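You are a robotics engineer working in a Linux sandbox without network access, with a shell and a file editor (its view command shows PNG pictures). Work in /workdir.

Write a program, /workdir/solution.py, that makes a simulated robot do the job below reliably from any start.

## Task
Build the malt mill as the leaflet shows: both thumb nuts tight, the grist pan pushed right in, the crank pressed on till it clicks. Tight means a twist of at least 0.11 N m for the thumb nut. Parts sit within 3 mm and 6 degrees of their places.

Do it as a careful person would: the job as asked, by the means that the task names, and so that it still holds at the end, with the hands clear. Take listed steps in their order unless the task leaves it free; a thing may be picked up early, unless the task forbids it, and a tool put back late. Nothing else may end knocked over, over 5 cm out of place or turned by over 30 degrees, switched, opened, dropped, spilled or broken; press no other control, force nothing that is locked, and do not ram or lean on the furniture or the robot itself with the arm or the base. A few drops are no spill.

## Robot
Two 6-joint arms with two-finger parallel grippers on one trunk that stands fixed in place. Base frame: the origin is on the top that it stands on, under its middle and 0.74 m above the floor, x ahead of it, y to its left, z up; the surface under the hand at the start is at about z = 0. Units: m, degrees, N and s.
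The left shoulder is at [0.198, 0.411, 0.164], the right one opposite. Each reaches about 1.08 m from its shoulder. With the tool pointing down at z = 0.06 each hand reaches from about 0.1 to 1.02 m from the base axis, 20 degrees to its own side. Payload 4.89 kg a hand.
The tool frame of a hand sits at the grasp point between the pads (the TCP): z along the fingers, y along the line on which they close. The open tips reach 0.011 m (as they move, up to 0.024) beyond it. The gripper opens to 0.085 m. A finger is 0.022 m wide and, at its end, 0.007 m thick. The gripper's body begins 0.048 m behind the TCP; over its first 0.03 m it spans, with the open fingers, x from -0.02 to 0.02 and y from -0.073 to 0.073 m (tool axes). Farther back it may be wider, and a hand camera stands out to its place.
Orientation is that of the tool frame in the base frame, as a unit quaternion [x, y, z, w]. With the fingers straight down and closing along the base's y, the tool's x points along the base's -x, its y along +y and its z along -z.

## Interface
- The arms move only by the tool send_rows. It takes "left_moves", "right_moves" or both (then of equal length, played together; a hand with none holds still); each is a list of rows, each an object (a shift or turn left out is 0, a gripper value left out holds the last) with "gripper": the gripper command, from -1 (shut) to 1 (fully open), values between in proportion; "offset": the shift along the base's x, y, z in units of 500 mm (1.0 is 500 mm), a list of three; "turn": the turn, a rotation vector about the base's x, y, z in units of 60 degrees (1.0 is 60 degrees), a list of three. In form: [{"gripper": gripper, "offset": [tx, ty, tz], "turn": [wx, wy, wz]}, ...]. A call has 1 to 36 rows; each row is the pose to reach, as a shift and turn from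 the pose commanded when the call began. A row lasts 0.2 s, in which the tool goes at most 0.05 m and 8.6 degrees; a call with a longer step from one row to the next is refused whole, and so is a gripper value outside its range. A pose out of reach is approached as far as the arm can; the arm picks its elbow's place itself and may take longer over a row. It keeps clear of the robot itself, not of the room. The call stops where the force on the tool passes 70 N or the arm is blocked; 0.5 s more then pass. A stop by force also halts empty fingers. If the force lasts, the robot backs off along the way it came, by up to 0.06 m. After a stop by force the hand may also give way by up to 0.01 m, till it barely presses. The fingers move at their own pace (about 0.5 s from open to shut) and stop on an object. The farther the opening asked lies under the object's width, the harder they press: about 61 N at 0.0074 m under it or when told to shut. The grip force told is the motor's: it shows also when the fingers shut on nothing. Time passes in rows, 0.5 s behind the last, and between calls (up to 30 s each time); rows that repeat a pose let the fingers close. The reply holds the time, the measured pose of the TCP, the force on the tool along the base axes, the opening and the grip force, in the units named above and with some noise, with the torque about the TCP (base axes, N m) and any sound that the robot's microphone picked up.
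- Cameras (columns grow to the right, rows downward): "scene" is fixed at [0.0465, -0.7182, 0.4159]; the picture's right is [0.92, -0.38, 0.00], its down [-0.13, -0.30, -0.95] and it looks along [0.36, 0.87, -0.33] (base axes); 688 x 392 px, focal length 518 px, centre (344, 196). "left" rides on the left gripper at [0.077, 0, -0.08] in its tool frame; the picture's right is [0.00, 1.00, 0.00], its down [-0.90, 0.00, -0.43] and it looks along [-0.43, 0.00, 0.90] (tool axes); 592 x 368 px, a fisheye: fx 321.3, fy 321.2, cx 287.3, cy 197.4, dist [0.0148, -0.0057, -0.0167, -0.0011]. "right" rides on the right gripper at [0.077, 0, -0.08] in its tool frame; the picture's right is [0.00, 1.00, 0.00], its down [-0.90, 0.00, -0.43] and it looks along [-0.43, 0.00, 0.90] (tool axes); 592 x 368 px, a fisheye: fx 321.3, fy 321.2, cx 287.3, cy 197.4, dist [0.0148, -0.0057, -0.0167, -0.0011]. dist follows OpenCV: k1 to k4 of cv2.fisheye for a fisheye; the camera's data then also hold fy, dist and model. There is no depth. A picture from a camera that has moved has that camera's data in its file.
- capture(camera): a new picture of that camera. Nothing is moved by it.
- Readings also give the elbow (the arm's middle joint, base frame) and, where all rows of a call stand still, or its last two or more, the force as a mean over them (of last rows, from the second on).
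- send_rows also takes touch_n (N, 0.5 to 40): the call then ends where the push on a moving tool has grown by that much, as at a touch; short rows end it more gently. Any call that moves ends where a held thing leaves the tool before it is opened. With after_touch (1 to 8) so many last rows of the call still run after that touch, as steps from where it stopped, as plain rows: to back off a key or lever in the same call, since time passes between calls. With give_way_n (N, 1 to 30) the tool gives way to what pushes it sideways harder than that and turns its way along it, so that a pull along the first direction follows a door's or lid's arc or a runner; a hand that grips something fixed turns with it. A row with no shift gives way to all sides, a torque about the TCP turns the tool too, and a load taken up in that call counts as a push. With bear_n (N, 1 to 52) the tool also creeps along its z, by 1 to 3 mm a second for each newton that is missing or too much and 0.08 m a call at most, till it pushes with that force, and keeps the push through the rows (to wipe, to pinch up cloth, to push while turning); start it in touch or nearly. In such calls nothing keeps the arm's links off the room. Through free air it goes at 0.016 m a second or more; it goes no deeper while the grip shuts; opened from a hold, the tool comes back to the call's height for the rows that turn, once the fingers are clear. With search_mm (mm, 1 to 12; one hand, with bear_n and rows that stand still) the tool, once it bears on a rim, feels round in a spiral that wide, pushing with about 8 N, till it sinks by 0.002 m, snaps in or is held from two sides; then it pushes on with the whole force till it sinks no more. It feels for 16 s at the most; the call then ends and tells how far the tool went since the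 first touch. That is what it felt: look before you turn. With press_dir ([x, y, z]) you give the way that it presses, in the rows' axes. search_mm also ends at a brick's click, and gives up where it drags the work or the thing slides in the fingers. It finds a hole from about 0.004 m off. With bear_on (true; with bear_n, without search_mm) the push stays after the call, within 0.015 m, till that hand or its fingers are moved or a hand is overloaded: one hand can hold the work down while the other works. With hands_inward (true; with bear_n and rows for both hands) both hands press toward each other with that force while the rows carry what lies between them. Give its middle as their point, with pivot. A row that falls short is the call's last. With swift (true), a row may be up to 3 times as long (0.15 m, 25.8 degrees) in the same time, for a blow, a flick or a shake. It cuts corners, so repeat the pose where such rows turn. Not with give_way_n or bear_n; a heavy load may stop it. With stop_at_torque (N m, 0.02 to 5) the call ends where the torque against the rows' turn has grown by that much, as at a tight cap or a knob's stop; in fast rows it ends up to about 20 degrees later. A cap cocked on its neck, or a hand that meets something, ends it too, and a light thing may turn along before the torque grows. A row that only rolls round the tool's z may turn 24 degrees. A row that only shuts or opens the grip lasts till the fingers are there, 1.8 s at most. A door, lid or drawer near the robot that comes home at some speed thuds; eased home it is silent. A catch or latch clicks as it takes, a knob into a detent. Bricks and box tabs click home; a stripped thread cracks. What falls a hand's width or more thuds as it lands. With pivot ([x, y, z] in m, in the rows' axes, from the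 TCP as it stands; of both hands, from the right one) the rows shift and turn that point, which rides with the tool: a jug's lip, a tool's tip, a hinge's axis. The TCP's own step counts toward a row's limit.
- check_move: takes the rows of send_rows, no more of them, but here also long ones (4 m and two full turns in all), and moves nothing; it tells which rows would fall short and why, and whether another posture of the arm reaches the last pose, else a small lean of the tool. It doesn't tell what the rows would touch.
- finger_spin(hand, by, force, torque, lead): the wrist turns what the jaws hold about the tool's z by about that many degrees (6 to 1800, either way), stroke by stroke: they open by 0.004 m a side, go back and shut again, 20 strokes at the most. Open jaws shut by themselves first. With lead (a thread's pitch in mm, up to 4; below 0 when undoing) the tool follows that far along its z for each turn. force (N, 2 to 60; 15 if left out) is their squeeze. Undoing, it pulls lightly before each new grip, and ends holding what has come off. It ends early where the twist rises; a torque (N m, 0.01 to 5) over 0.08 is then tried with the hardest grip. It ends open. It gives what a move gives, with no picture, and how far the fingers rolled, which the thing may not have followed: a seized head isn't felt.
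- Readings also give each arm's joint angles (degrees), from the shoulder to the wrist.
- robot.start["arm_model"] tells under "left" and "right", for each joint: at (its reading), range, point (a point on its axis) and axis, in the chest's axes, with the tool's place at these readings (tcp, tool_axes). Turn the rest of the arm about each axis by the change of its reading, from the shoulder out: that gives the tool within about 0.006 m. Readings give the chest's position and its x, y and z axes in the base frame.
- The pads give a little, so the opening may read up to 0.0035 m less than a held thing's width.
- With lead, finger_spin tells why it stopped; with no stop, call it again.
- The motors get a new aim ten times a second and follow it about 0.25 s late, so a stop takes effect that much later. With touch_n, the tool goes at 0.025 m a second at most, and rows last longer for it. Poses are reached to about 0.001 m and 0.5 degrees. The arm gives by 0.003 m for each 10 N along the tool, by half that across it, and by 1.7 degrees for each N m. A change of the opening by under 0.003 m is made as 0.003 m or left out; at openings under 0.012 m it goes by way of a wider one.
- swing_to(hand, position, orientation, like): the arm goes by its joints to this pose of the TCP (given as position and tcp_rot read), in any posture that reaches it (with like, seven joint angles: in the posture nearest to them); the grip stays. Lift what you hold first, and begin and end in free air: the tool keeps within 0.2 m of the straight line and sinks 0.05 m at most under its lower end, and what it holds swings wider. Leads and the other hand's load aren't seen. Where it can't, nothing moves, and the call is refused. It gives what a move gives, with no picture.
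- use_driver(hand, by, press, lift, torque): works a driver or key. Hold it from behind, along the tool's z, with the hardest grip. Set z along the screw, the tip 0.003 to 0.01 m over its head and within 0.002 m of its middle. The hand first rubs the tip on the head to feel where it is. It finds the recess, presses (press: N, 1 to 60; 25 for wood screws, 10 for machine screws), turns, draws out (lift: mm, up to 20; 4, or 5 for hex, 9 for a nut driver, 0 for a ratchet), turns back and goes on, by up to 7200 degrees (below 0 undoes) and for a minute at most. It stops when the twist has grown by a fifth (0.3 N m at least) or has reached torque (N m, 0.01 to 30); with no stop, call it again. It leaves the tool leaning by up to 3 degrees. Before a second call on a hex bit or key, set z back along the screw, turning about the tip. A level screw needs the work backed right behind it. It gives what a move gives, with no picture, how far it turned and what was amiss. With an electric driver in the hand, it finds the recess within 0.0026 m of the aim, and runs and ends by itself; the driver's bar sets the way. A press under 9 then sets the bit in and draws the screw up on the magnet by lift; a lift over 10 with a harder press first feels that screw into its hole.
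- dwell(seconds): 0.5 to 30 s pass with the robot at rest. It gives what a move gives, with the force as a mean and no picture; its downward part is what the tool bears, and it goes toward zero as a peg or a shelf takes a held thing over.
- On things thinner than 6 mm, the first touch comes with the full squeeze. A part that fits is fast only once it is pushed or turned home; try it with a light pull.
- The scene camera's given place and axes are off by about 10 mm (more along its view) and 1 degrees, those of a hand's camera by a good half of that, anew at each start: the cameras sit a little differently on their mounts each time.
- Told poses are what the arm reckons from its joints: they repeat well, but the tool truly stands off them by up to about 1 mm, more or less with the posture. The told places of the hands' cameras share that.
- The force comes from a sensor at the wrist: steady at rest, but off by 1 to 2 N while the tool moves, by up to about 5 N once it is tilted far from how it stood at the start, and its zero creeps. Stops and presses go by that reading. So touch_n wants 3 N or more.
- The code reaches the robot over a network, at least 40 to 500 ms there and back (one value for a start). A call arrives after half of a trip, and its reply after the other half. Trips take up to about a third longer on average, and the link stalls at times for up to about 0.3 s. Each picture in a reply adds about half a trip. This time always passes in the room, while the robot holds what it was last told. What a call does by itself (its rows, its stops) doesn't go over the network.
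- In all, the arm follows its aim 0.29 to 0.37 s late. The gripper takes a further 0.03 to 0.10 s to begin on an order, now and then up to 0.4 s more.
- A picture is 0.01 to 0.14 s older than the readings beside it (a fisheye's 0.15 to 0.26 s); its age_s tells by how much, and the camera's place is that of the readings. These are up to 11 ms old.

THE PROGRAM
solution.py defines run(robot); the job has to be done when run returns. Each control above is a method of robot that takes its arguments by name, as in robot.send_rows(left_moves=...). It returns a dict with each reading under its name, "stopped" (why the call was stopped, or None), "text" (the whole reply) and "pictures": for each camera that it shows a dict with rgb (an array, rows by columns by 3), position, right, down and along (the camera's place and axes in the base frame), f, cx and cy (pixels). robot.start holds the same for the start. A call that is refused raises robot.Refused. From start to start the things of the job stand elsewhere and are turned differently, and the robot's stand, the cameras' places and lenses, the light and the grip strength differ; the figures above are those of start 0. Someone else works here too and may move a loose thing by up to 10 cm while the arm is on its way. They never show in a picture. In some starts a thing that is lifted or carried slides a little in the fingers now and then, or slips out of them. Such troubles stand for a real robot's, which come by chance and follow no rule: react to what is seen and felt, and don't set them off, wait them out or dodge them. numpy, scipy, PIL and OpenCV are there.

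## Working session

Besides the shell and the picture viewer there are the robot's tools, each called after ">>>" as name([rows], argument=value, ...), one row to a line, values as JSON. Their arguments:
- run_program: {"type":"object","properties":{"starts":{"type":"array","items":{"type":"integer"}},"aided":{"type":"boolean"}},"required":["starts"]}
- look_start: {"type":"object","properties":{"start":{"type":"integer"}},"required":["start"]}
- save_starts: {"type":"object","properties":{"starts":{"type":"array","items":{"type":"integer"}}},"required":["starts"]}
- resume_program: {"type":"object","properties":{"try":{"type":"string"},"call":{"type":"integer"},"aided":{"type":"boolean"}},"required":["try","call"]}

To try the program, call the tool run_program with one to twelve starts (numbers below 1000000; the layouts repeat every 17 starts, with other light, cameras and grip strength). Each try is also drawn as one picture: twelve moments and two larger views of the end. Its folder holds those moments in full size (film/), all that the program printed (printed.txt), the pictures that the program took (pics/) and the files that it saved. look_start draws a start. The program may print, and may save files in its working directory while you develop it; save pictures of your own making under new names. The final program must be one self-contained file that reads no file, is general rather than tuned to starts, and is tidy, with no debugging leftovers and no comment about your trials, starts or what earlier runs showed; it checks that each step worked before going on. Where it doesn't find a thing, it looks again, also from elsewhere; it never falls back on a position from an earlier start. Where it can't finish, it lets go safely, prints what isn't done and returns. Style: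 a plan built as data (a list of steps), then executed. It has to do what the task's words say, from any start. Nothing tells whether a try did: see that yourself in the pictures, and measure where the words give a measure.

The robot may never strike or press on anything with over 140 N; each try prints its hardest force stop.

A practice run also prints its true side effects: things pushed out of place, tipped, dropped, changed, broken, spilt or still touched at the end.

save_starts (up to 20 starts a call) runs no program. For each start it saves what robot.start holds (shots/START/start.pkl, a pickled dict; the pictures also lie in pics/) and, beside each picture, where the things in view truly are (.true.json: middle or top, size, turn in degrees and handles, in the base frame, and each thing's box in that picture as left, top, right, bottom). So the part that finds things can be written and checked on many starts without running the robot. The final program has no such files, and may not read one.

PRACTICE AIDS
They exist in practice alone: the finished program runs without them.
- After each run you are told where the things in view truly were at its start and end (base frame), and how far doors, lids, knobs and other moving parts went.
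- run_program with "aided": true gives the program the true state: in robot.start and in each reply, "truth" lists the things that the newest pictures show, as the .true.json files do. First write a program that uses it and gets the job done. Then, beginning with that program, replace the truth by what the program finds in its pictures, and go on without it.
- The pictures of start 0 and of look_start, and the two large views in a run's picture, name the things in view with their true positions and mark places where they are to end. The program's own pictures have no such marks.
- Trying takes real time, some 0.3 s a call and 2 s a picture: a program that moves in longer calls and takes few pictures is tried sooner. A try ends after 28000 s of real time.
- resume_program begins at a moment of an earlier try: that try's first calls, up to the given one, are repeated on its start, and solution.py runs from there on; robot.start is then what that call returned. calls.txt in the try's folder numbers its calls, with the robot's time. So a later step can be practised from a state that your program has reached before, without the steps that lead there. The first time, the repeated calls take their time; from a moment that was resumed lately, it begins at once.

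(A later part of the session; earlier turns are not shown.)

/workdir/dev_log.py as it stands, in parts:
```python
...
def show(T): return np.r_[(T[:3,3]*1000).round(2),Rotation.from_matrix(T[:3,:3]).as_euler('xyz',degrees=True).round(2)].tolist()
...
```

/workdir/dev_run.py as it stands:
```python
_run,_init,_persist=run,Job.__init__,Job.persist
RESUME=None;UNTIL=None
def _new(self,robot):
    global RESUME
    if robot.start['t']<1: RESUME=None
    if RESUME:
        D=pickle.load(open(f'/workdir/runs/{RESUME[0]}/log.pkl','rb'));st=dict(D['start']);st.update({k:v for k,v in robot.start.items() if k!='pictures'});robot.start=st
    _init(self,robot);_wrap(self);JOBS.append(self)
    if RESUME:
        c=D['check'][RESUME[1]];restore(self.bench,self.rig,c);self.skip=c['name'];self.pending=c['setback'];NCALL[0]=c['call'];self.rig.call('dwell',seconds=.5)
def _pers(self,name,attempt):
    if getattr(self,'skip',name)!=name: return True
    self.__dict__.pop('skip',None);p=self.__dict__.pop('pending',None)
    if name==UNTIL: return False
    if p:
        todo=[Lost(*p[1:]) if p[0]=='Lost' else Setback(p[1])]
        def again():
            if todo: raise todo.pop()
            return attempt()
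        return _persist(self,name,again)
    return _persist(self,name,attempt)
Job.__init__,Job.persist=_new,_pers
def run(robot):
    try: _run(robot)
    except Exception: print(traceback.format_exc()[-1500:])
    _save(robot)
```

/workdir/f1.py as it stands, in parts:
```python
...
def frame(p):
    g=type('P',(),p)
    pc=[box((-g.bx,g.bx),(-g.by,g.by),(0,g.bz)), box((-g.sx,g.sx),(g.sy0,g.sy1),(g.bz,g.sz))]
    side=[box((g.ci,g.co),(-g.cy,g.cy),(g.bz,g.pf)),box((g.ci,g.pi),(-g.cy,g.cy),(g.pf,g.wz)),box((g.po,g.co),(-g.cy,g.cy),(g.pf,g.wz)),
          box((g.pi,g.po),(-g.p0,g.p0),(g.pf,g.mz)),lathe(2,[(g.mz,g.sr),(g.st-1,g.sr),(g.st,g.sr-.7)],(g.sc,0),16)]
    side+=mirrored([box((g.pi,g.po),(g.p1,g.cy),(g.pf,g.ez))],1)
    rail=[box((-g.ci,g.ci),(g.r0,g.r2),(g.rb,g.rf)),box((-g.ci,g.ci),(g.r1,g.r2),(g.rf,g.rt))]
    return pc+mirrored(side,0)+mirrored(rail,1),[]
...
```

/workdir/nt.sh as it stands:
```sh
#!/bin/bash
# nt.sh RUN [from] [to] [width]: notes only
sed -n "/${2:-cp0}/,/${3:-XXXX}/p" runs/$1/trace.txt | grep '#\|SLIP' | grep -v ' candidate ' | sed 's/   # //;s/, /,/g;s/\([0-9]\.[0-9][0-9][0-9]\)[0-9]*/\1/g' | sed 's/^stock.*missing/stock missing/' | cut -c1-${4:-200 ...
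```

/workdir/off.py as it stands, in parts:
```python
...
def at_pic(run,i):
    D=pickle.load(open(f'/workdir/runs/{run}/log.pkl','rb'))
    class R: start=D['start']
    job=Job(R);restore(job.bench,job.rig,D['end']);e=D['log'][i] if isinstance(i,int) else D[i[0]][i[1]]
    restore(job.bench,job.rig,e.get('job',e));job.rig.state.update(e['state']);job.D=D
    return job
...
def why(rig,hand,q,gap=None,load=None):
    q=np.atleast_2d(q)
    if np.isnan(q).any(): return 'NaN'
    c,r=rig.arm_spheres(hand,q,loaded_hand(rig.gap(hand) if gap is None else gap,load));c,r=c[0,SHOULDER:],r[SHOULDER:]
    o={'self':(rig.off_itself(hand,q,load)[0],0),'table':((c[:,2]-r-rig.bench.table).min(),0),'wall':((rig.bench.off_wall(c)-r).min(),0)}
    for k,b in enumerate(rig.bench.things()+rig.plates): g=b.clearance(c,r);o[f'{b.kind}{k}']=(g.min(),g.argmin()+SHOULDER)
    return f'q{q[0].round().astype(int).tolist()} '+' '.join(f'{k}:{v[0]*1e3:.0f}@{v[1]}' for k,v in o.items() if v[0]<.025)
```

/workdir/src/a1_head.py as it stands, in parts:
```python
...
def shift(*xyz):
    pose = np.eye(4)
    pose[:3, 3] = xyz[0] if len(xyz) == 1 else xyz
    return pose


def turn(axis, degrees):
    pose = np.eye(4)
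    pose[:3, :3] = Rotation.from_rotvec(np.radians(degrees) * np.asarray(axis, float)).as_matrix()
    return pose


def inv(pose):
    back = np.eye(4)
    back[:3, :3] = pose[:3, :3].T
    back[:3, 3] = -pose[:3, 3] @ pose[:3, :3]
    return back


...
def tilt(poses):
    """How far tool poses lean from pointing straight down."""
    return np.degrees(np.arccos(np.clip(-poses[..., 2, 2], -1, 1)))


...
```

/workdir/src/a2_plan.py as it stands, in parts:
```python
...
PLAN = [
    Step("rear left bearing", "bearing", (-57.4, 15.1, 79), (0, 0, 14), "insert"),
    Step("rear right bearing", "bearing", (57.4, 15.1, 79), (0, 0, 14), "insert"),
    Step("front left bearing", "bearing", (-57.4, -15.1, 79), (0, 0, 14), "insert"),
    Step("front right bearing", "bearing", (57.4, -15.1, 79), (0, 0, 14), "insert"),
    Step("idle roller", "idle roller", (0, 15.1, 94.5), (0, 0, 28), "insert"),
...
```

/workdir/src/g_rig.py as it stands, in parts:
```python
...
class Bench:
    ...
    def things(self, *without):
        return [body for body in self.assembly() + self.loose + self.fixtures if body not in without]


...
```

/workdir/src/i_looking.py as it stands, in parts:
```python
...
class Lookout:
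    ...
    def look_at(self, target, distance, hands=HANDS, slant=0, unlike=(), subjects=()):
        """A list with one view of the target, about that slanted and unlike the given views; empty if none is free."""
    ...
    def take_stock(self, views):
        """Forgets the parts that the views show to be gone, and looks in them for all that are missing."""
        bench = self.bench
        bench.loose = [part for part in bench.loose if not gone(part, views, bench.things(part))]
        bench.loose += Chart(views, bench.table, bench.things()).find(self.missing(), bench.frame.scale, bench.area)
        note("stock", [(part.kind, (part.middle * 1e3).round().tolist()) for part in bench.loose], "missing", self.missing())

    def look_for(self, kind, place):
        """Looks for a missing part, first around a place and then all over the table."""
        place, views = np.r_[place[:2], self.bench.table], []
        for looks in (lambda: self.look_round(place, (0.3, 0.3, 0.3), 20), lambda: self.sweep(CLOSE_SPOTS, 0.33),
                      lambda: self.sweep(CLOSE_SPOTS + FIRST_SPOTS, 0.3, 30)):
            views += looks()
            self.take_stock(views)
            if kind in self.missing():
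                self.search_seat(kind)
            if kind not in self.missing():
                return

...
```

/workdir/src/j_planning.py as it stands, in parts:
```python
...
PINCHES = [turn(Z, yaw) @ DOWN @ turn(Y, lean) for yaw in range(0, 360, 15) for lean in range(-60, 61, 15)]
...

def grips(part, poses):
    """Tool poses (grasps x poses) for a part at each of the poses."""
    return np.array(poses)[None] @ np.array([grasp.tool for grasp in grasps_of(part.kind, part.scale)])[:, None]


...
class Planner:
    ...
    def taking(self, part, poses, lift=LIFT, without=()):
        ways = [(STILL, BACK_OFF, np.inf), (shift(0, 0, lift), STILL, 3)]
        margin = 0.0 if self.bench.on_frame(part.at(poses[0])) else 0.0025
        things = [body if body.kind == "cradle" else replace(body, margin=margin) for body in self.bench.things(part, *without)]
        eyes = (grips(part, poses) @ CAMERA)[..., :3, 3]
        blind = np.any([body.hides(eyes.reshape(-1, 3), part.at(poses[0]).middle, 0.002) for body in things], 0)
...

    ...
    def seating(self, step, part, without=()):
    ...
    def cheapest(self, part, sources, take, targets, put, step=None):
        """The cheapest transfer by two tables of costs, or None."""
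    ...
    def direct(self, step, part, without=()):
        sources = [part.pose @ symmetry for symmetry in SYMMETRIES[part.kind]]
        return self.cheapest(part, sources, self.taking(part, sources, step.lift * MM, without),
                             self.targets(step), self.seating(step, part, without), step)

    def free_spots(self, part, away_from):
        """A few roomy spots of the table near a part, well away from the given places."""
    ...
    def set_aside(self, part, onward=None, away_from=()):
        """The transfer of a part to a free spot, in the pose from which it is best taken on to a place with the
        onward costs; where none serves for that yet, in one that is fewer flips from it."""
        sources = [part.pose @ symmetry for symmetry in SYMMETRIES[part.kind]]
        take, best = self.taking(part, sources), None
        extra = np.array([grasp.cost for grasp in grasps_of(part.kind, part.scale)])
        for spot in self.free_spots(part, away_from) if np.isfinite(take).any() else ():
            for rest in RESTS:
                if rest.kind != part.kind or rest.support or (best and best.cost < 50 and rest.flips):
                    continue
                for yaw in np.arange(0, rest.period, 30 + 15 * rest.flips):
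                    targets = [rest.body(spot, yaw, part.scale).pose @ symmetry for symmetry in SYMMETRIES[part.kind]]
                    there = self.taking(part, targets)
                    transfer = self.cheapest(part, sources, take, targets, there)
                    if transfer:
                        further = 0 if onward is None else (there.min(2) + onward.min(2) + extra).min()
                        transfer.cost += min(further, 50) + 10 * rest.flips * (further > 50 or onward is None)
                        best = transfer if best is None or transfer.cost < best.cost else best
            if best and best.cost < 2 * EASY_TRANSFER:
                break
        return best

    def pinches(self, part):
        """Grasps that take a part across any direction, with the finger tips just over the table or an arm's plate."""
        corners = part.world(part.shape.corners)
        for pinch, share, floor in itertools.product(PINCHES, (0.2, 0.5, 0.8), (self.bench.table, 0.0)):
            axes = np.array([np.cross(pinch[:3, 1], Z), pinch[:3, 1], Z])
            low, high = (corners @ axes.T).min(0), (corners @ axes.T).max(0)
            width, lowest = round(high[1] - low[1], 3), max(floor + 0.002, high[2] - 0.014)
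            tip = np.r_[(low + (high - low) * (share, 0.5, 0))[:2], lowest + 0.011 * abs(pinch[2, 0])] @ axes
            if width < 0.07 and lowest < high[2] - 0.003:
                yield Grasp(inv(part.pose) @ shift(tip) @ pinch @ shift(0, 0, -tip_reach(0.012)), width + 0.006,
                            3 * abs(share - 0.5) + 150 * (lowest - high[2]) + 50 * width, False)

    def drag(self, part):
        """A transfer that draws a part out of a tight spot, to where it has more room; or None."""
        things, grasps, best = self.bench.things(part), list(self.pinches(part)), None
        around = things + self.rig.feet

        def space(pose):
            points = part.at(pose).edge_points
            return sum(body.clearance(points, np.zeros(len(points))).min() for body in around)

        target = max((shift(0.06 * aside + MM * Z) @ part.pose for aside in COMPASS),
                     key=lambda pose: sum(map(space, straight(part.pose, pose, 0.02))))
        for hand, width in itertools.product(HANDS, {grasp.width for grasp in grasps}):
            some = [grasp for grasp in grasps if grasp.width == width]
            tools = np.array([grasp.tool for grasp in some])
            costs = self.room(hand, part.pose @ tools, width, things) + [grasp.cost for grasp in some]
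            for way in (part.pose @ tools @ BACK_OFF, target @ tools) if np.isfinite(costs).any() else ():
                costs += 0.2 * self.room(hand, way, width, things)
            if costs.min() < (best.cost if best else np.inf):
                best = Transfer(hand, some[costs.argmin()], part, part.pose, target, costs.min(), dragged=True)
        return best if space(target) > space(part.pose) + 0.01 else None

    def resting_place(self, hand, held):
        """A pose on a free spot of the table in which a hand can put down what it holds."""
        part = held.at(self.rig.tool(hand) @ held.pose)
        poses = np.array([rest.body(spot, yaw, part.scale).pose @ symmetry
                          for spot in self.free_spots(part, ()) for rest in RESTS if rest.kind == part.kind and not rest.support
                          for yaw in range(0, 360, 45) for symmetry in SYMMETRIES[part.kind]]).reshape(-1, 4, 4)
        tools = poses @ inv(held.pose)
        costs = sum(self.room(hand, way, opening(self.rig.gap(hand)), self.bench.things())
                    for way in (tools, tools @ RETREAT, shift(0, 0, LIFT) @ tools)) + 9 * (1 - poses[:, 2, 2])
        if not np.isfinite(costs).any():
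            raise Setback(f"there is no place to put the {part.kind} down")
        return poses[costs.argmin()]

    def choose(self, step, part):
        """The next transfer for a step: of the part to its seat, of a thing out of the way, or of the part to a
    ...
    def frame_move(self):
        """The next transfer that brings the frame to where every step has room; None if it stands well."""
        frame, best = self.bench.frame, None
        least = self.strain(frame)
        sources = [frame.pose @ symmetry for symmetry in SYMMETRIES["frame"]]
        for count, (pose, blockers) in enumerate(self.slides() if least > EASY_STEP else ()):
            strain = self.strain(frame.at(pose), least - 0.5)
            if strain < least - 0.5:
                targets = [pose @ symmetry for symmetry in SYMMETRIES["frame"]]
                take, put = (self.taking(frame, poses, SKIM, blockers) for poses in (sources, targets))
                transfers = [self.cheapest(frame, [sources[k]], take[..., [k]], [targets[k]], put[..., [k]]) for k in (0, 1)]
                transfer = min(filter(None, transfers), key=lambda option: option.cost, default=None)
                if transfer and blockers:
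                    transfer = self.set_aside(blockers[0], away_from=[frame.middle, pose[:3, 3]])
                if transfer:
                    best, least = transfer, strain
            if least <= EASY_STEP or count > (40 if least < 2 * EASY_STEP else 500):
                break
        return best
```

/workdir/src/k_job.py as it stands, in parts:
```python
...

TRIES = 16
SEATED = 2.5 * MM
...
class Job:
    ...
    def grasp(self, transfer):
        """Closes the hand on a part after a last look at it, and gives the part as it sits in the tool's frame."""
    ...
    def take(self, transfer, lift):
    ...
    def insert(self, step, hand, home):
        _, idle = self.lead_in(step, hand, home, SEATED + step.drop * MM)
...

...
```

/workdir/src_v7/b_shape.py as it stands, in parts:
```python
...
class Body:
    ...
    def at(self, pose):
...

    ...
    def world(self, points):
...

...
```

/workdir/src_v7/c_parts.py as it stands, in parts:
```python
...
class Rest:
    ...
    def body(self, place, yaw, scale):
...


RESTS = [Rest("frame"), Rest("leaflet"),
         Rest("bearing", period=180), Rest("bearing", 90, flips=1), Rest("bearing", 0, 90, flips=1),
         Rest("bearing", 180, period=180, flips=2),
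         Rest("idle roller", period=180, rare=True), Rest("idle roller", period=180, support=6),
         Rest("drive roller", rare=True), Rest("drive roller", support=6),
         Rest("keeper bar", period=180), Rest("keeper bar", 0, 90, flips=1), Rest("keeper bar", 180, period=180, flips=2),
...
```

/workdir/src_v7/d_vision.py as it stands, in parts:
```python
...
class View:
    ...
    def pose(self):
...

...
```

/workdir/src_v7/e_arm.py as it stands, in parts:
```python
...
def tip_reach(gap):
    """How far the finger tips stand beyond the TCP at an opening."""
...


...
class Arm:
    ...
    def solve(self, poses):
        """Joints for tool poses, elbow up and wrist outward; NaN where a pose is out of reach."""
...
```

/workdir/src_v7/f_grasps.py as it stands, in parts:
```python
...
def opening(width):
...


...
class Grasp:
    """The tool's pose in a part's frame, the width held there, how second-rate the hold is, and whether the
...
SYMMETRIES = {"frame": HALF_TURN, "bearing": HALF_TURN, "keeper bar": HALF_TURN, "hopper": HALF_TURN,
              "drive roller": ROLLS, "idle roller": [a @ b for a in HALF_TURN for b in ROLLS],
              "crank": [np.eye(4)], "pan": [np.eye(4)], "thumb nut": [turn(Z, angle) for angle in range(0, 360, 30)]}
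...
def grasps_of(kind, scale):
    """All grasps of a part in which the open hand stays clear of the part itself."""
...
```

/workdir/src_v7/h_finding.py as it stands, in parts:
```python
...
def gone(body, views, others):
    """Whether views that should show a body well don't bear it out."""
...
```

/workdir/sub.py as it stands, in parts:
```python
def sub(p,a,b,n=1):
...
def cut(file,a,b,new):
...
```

```bash
cd /workdir && cat > t3.py <<'EOF'
import sys; sys.path.insert(0,'/workdir')
from off import *
j=at_pic('027_start5',('check',9));rig=j.rig;P=j.planner
part=min(j.bench.loose,key=lambda b:np.linalg.norm(b.middle-[.32,.26,0]));print(show(part.pose))
G=grasps_of(part.kind,part.scale);src=[part.pose@s for s in SYMMETRIES['bearing']];take=P.taking(part,src)
up=RESTS[2].body(np.r_[.35,.5,j.bench.table],0,part.scale);put_=np.min([P.taking(part,[up.pose@turn(Z,a)@s for s in SYMMETRIES['bearing']]) for a in(0,45,90,135)],0)
for g,G_ in enumerate(G):
    for k in (0,1):
        T=src[k]@G_.tool
        if 25<tilt(T)<62 and 25<tilt(up.pose@G_.tool)<62: print(g,round(G_.width*1e3),G_.cost,round(tilt(T)),round(tilt(up.pose@G_.tool)),take[:,g,k].round(1),put_[:,g].min(1).round(1),why(rig,'left',rig.arms['left'].solve(T),opening(G_.width)))
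t=time.time();tr=P.set_aside(part,P.seating(PLAN[2],part));print(tr.cost,time.time()-t)
print(list(P.free_spots(part,())))
EOF
python3 t3.py
```

```text
[318.42, 252.42, -1.06, -135.0, -90.0, 0.0]
192 19 1.0 30 60 [inf inf] [inf inf] q[-11, 4, 141, 119, 74, 30] self:-38@0 table:-2@0 hopper3:-24@125 bearing12:8@46
193 19 1.0 30 60 [inf inf] [6.7 inf] q[-11, 4, 141, 119, 74, -150] self:-38@0 table:-2@0 hopper3:-24@125 bearing12:8@98
194 19 1.5 30 60 [inf inf] [inf inf] q[-12, 3, 141, 118, 74, 30] self:-40@0 table:3@0 hopper3:-20@125 bearing12:8@56
195 19 1.5 30 60 [inf inf] [6.6 inf] q[-12, 3, 141, 118, 74, -150] self:-40@0 table:3@0 hopper3:-20@125 bearing12:8@84
196 19 2.0 30 60 [inf inf] [inf inf] q[-12, 3, 141, 117, 74, 30] self:-41@0 table:5@0 hopper3:-17@125 bearing12:8@85
197 19 2.0 30 60 [inf inf] [6.7 inf] q[-12, 3, 141, 117, 74, -150] self:-41@0 table:5@0 hopper3:-17@125 bearing12:8@50
198 19 1.0 45 45 [inf inf] [inf inf] q[-16, 12, 135, 106, 70, 22] self:-6@0 table:-3@0 hopper3:-23@126 bearing12:8@45
199 19 1.0 45 45 [inf inf] [3.8 inf] q[-16, 12, 135, 106, 70, -158] self:-6@0 table:-3@0 hopper3:-23@124 bearing12:8@90
200 19 1.5 45 45 [inf inf] [inf inf] q[-16, 12, 134, 105, 70, 21] self:-7@0 table:1@0 hopper3:-27@126 bearing12:8@90
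201 19 1.5 45 45 [inf inf] [3.7 inf] q[-16, 12, 134, 105, 70, -159] self:-7@0 table:1@0 hopper3:-27@124 bearing12:8@97
202 19 2.0 45 45 [inf inf] [inf inf] q[-16, 12, 134, 105, 70, 21] self:-7@0 table:3@0 hopper3:-24@126 bearing12:8@90
203 19 2.0 45 45 [inf inf] [3.7 inf] q[-16, 12, 134, 105, 70, -159] self:-7@0 table:3@0 hopper3:-24@124 bearing12:8@50
204 19 1.0 60 30 [inf inf] [2.5 inf] q[-19, 23, 128, 94, 67, 14] self:-39@0 table:-4@0 hopper3:-47@43 bearing12:8@91
205 19 1.0 60 30 [inf inf] [1.8 1.9] NaN
206 19 1.5 60 30 [inf inf] [2.4 inf] q[-19, 23, 128, 93, 68, 14] self:-39@0 table:-1@0 hopper3:-48@43 bearing12:8@91
207 19 1.5 60 30 [inf inf] [1.7 1.8] NaN
208 19 2.0 60 30 [inf inf] [2.4 inf] q[-19, 23, 127, 93, 68, 14] self:-39@0 table:0@0 hopper3:-46@43 bearing12:8@91
209 19 2.0 60 30 [inf inf] [1.7 1.8] NaN
228 19 1.0 60 30 [inf inf] [1.8 1.9] NaN
229 19 1.0 60 30 [inf inf] [2.5 inf] q[-19, 23, 128, 94, 67, 14] self:-39@0 table:-4@0 hopper3:-47@43 bearing12:8@91
230 19 1.5 60 30 [inf inf] [1.7 1.8] NaN
231 19 1.5 60 30 [inf inf] [2.4 inf] q[-19, 23, 128, 93, 68, 14] self:-39@0 table:-1@0 hopper3:-48@43 bearing12:8@51
232 19 2.0 60 30 [inf inf] [1.7 1.8] NaN
233 19 2.0 60 30 [inf inf] [2.4 inf] q[-19, 23, 127, 93, 68, 14] self:-39@0 table:0@0 hopper3:-46@43 bearing12:8@91
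234 19 1.0 45 45 [inf inf] [3.8 inf] q[-16, 12, 135, 106, 70, -158] self:-6@0 table:-3@0 hopper3:-23@124 bearing12:8@90
235 19 1.0 45 45 [inf inf] [inf inf] q[-16, 12, 135, 106, 70, 22] self:-6@0 table:-3@0 hopper3:-23@126 bearing12:8@46
236 19 1.5 45 45 [inf inf] [3.7 inf] q[-16, 12, 134, 105, 70, -159] self:-7@0 table:1@0 hopper3:-27@124 bearing12:8@57
237 19 1.5 45 45 [inf inf] [inf inf] q[-16, 12, 134, 105, 70, 21] self:-7@0 table:1@0 hopper3:-27@126 bearing12:8@85
238 19 2.0 45 45 [inf inf] [3.7 inf] q[-16, 12, 134, 105, 70, -159] self:-7@0 table:3@0 hopper3:-24@124 bearing12:8@57
239 19 2.0 45 45 [inf inf] [inf inf] q[-16, 12, 134, 105, 70, 21] self:-7@0 table:3@0 hopper3:-24@126 bearing12:8@90
240 19 1.0 30 60 [inf inf] [6.7 inf] q[-11, 4, 141, 119, 74, -150] self:-38@0 table:-2@0 hopper3:-24@125 bearing12:8@85
241 19 1.0 30 60 [inf inf] [inf inf] q[-11, 4, 141, 119, 74, 30] self:-38@0 table:-2@0 hopper3:-24@125 bearing12:8@46
242 19 1.5 30 60 [inf inf] [6.6 inf] q[-12, 3, 141, 118, 74, -150] self:-40@0 table:3@0 hopper3:-20@125 bearing12:8@50
243 19 1.5 30 60 [inf inf] [inf inf] q[-12, 3, 141, 118, 74, 30] self:-40@0 table:3@0 hopper3:-20@125 bearing12:8@96
244 19 2.0 30 60 [inf inf] [6.7 inf] q[-12, 3, 141, 117, 74, -150] self:-41@0 table:5@0 hopper3:-17@125 bearing12:8@50
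245 19 2.0 30 60 [inf inf] [inf inf] q[-12, 3, 141, 117, 74, 30] self:-41@0 table:5@0 hopper3:-17@125 bearing12:8@45
63.440741202519256 10.335444688796997
[array([ 0.306     ,  0.288     , -0.00870227]), array([ 0.378     ,  0.192     , -0.00870227]), array([ 0.546     ,  0.408     , -0.00870227]), array([ 0.546     ,  0.288     , -0.00870227]), array([ 0.354     ,  0.432     , -0.00870227])]
```

```bash
cd /workdir && cat > e_.py <<'EOF'
from sub import sub, cut
cut('j_planning.py','    def pinches(self','    def drag(self','''    def pinches(self, part):
        """Grasps that take a part across any direction in which the pads cover its two outermost points."""
        points = part.world(part.shape.points)
        for pinch, share in itertools.product(PINCHES, (0.2, 0.35, 0.5, 0.65, 0.8)):
            axes = np.array([np.cross(pinch[:3, 1], Z), pinch[:3, 1], Z])
            along, across, up = axes @ points.T
            width, lowest = round(np.ptp(across), 3), max(self.bench.table + 0.002, up.max() - 0.018)
            tip = [along.min() + share * np.ptp(along), across.min() + width / 2, lowest + 0.011 * abs(pinch[2, 0])] @ axes
            x, y, z = ((points - tip) @ pinch[:3, :3]).T
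            covered = y[(abs(x) < 0.010) & (z < -0.001)]
            if width < 0.07 and len(covered) and np.ptp(covered) > width - 0.002:
                tool = shift(tip) @ pinch @ shift(0, 0, -tip_reach(0.012))
                yield Grasp(inv(part.pose) @ tool, width + 0.006, 3 * abs(share - 0.5) + 50 * width, False)

''')
cut('j_planning.py','''        for spot in self.free_spots(part, away_from) if''','''            if best and best.cost < 2 * EASY''','''        rests = [rest for rest in RESTS if rest.kind == part.kind and not rest.support]
        for spot in self.free_spots(part, away_from) if np.isfinite(take).any() else ():
            for rest in rests:
                if best and best.cost < 60 + 20 * rest.flips - 10 and rest.flips:
                    continue
                better = [pose for other_rest in rests if other_rest.flips < rest.flips for pose in alike(other_rest.body(spot, 0, part.scale))]
                righting = np.where(tilt(grips(part, better)).min(1) < 50, 0, np.inf) if better else np.inf
                for yaw in np.arange(0, rest.period, 30 + 15 * rest.flips):
                    targets = alike(rest.body(spot, yaw, part.scale))
                    there = self.taking(part, targets)
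                    transfer = self.cheapest(part, sources, take, targets, there)
                    if transfer:
                        retaken = there.min(2) + extra
                        further = np.inf if onward is None else (retaken + onward.min(2)).min()
                        if onward is not None or rest.flips:
                            transfer.cost += min(further, 30 + 20 * rest.flips + min(10, (retaken + righting).min()))
                        best = transfer if best is None or transfer.cost < best.cost else best
''')
sub('j_planning.py','best.cost < 60 + 20 * rest.flips - 10 and rest.flips','rest.flips and best.cost < 30 + 20 * rest.flips')
sub('j_planning.py','''def grips(part''','''def alike(part):
    """The poses in which a part stands just as it does."""
    return [part.pose @ symmetry for symmetry in SYMMETRIES[part.kind]]


def grips(part''')
sub('j_planning.py','sources = [part.pose @ symmetry for symmetry in SYMMETRIES[part.kind]]','sources = alike(part)',2)
sub('j_planning.py','sources = [frame.pose @ symmetry for symmetry in SYMMETRIES["frame"]]','sources = alike(frame)')
sub('j_planning.py','targets = [pose @ symmetry for symmetry in SYMMETRIES["frame"]]','targets = alike(frame.at(pose))')
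sub('j_planning.py','''[rest.body(spot, yaw, part.scale).pose @ symmetry
                          for spot''','''[pose for spot''')
sub('j_planning.py','for symmetry in SYMMETRIES[part.kind]]).reshape','for pose in alike(rest.body(spot, yaw, part.scale))]).reshape')
sub('k_job.py','TRIES = 16','TRIES = 24')
sub('i_looking.py','''            views += looks()
            self.take_stock(views)
''','''            views += looks()
            self.take_sure_stock(views)
''')
sub('i_looking.py','''    def look_for(self''','''    def take_sure_stock(self, views):
        """Takes stock, and adds close views of what is newly found, till they bear all of it out."""
        bench = self.bench
        for _ in range(4):
            known = list(bench.loose)
            self.take_stock(views)
            closer = {part: self.look_at(part.middle, 0.18 + part.radius, slant=25, subjects=[part])
                      for part in bench.loose if part not in known}
            views += sum(closer.values(), [])
            false = [part for part, close in closer.items() if gone(part, close, bench.things(part))]
            bench.loose = [part for part in bench.loose if part not in false]
            if not false:
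                return

    def look_for(self''')
EOF
python3 e_.py; cat >> t3.py <<'EOF'
print(show(tr.target));part.pose=tr.target;tr=P.choose(PLAN[2],part);print(tr.cost,tr.step,show(tr.target))
j=at_pic('022_start5',('check',12));rig=j.rig;P=j.planner;rig.plates=[]
part=min(j.bench.loose,key=lambda b:np.linalg.norm(b.middle-[.11,.346,0]))
t=time.time();d=P.choose(PLAN[2],part);print(time.time()-t,d and (d.dragged,d.hand,d.cost,d.grasp.width,show(d.source@d.grasp.tool),(d.target-d.source)[:3,3]))
EOF
python3 t3.py | tail -5;  ./dev.sh 'UNTIL="idle roller"; RESUME=("022_start5",12);TRIES=8
_ri=Rig.__init__
def _r(self,*a):
    _ri(self,*a);self.plates=[]
Rig.__init__=_r'
```

```text
59.9639851047398 7.9345784187316895
[array([ 0.306     ,  0.288     , -0.00870227]), array([ 0.378     ,  0.192     , -0.00870227]), array([ 0.546     ,  0.408     , -0.00870227]), array([ 0.546     ,  0.288     , -0.00870227]), array([ 0.354     ,  0.432     , -0.00870227])]
[557.58, 396.42, -1.06, -45.0, -90.0, 0.0]
11.180028617130144 None [546.0, 408.0, -8.7, 0.0, 0.0, 90.0]
1.1984343528747559 (True, 'right', np.float64(7.286433726470929), np.float64(0.043), [120.55, 331.18, 20.01, -180.0, 30.0, -60.0], array([ 0.03      , -0.05196152,  0.001     ]))
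```

```bash
cd /workdir && ls && cat dev.sh build.sh
```

```text
__pycache__
build.sh
cal1.py
cal2.py
dev.sh
dev_log.py
dev_run.py
e_.py
ex1.py
ex10.py
ex2.py
ex3.py
ex4.py
ex5.py
ex6.py
ex7.py
ex8.py
ex9.py
exlib.py
f1.pkl
f1.py
f2.pkl
f2.py
f3.pkl
f3.py
f4.py
fitshape.py
layouts
layouts.py
lib0.py
mock.py
mounts006.pkl
nt.sh
off.py
old
pics
plan_study.py
review.py
runs
selfmodel.py
shapes_par.py
shots
slides.py
slides2.py
sm2.py
sm3.py
sm4.py
sm5.py
sm6.py
sm7.py
sm8.py
solution.py
src
src_v5
src_v6
src_v7
start0
stock.py
sub.py
t1.py
t2.py
t3.py
t4.py
tools.py
tr.sh
tru.py
v
verdict.py
#!/bin/bash
# dev.sh ['python lines, e.g. RESUME=("012_start4",5);UNTIL="crank"']
cd /workdir; echo "$1" > /tmp/dev_opts.py; ./build.sh dev_log.py dev_run.py /tmp/dev_opts.py
#!/bin/bash
# usage: build.sh [extra dev files...]   |   build.sh --final
cd /workdir
if [ "$1" = "--final" ]; then cat src/*.py | grep -v '^\s*note(' > solution.py; else cat src/*.py "$@" > solution.py; fi
python3 -m py_compile solution.py
```

>>> resume_program(try="022_start5", call=246, aided=true)

```text
start 5: the program ran to its end; ended at 1204 s after 170 calls; force stops 0; side effects: none; picture: runs/028_start5/film.png
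truly, at the start (base frame, m): mill frame middle [0.223, 0.113, 0.055], turned 13.0 degrees; bronze bearing middle [0.081, 0.047, 0.008], turned -28.0 degrees; bronze bearing middle [0.202, 0.247, 0.008], turned 165.0 degrees; bronze bearing middle [0.079, 0.216, 0.008], turned 121.0 degrees; bronze bearing middle [0.151, 0.371, 0.008], turned 145.0 degrees; drive roller middle [0.351, -0.088, 0.012], turned 35.0 degrees; idle roller middle [0.399, -0.039, 0.012], turned -145.0 degrees; keeper bar middle [0.485, 0.189, 0.002], turned -114.0 degrees; keeper bar middle [0.197, 0.38, 0.002], turned -5.0 degrees; malt hopper middle [0.422, 0.33, 0.042], turned -81.0 degrees; grist pan middle [0.256, 0.54, 0.012], turned -98.0 degrees; thumb nut middle [0.209, -0.145, 0.0], turned -84.0 degrees; thumb nut middle [0.164, -0.141, 0.0], turned 56.0 degrees; mill crank middle [0.247, -0.27, 0.002], turned -28.0 degrees; leaflet middle [0.607, -0.157, 0.135], turned -83.0 degrees; roller cradle middle [0.371, -0.058, -0.003], turned -55.0 degrees
truly, at the end (base frame, m): mill frame middle [0.225, 0.105, 0.055], turned 12.0 degrees; bronze bearing middle [0.173, 0.079, 0.086], turned -168.0 degrees; bronze bearing middle [0.278, 0.132, 0.086], turned -168.0 degrees; bronze bearing middle [0.167, 0.108, 0.086], turned -168.0 degrees; bronze bearing middle [0.284, 0.102, 0.086], turned 12.0 degrees; drive roller middle [0.351, -0.088, 0.012], turned 35.0 degrees; idle roller middle [0.399, -0.039, 0.012], turned -145.0 degrees; keeper bar middle [0.485, 0.189, 0.002], turned -114.0 degrees; keeper bar middle [0.426, 0.505, 0.002], turned -150.0 degrees; malt hopper middle [0.422, 0.33, 0.042], turned -81.0 degrees; thumb nut middle [0.209, -0.145, 0.0], turned -84.0 degrees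; thumb nut middle [0.164, -0.141, 0.0], turned 56.0 degrees; mill crank middle [0.247, -0.27, 0.002], turned -28.0 degrees
front left bearing: no grasp fits the bearing
front left bearing: the frame seems to have been moved
Not done: idle roller, drive roller, left keeper bar, right keeper bar, left thumb nut, right thumb nut, crank, hopper, grist pan into the frame's mouth, grist pan right in
real 391
```

```bash
cd /workdir && ./nt.sh 028_start5 0 400 200 | head -90
```

```text
== front left bearing cp0 call 247 real 1
SETBACK no grasp fits the bearing
== front left bearing cp1 call 247 real 1
inspected bearing [96.16,342.35,-1.06,-11.37,90.0,0.0] moved [0.0,0.147] [0.469,0.466,0.144,0.151,0.128,0.161,0.163,0.16,0.169,0.213,0.135,0.205,0.195,0.454,0.454,0.252,0.21,0.168,0.21,0.211,0.153,0.1
transfer bearing right None 7.309 tilt 30.0 30.0 DRAG
stock missing {}
stock missing {}
stock missing {}
== front left bearing cp2 call 284 real 94
inspected bearing [317.67,251.8,-1.06,-134.98,-90.0,0.0] moved [0.001,0.024] [0.546,0.546,0.152,0.109,0.152,0.111,0.113,0.086,0.102,0.043,0.226,0.226,0.224,0.531,0.53,0.311,0.309,0.309,0.051,0.176,0.1
transfer bearing left None 59.964 tilt 15.0 15.0 
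seen [0.0,-0.35,0.75,-0.3,0.0,-0.0] 0.517 0.999
held [0.22,-0.48,0.99,-0.84,-0.24,0.42] 0.475 gap 19.2 19.262
load [-1.12,0.11,1.7,0.0,1.56,-0.06] 0.306 0.451 
== front left bearing cp3 call 306 real 152
inspected bearing [127.66,290.62,-1.06,-160.72,-90.0,0.0] moved [0.0,180.0] [0.383,0.383,0.121,0.117,0.117,0.064,0.064,0.21,0.212,0.192,0.104,0.186,0.044,0.371,0.37,0.371,0.37,0.371,0.369,0.052,0.05,0
SETBACK the frame seems to have been moved
== front left bearing cp4 call 312 real 168
frame [0.08,0.05,2.41,0.0,0.0,0.09] 0.444
inspected bearing [127.83,290.7,-1.06,-18.28,90.0,0.0] moved [0.0,180.0] [0.512,0.512,0.114,0.087,0.101,0.119,0.086,0.087,0.062,0.166,0.171,0.153,0.094,0.498,0.499,0.342,0.341,0.341,0.062,0.108,0.084,
transfer bearing right None 11.029 tilt 45.0 45.0 
seen [0.0,-0.26,-0.15,0.23,0.0,0.0] 0.539 0.986
held [-0.04,-0.26,-0.42,0.66,0.06,0.28] 0.433 gap 19.2 19.262
load [0.24,0.05,0.38,-0.01,-0.6,0.08] 0.462 0.477 
== front left bearing cp5 call 340 real 246
inspected bearing [138.21,264.17,-8.7,0.0,0.0,0.1] moved [0.0,0.098] [0.441,0.441] 0.999
transfer bearing right front left bearing 0.866 tilt 0.0 0.0 
seen [0.15,0.04,0.0,0.0,0.0,0.29] 0.421 1.0
held [0.24,-0.28,-0.48,-0.26,0.15,1.26] 0.358 gap 15.2 15.29
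load [0.34,-0.04,-0.3,-0.02,-0.12,0.05] 0.596 0.603 
frame [-0.15,0.4,0.02,0.0,0.0,0.1] 0.537
load [0.35,-0.04,-0.33,-0.01,-0.15,0.04] 0.602 0.614 
frame [-0.11,-0.15,-0.07,0.0,0.0,-0.09] 0.512
off [-0.28,0.18,7.98]
off [-1.15,-0.03,0.18]
frame [-0.3,-0.17,-0.02,0.0,0.0,0.12] 0.519
seated bearing 1 [-0.12,0.08,-0.01,0.08,-0.05,0.08] [0.33,-3.23,2.43,-3.37,-0.93,0.07] [0.527,0.534]
checked  
== front right bearing cp6 call 362 real 283
inspected bearing [557.61,396.48,-1.06,-136.0,90.0,0.0] moved [0.0,180.0] [0.582,0.582,0.148,0.148,0.115,0.119,0.097,0.087,0.058,0.058,0.08,0.222,0.221,0.216,0.177,0.11,0.171,0.567,0.565,0.309,0.192,0
transfer bearing left None 11.197 tilt 45.0 45.0 
seen [-0.0,1.03,0.05,0.37,0.0,0.0] 0.478 0.996
held [-0.72,-0.01,0.39,-0.42,0.25,0.19] 0.446 gap 19.2 19.262
load [0.62,0.04,0.03,0.09,-1.27,0.02] 0.471 0.477 
== front right bearing cp7 call 388 real 338
inspected bearing [546.56,407.73,-8.7,0.0,0.0,-89.71] moved [0.001,179.707] [0.453,0.453] 0.999
transfer bearing left front right bearing 1.254 tilt 0.0 0.0 
seen [0.09,0.11,0.0,0.0,0.0,-0.5] 0.51 0.999
held [-0.5,0.36,0.32,0.32,0.0,-0.35] 0.444 gap 15.6 15.29
load [-0.46,0.04,0.34,-0.02,0.52,-0.01] 0.495 0.534 
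frame [0.22,0.26,-0.09,0.0,0.0,0.08] 0.536
load [-0.5,0.01,0.4,-0.02,0.55,0.0] 0.449 0.498 
frame [-0.3,0.0,0.11,0.0,0.0,-0.04] 0.511
off [0.47,-0.09,7.79]
off [-1.09,-1.98,-0.01]
frame [0.02,-1.11,0.12,0.0,0.0,-0.61] 0.496
seated bearing 1 [-0.25,-0.19,0.02,0.14,-0.07,-0.01] [-0.77,-3.93,3.71,-12.03,1.64,-0.34] [0.429,0.336]
checked  
== standing clear cp8 call 414 real 388
```

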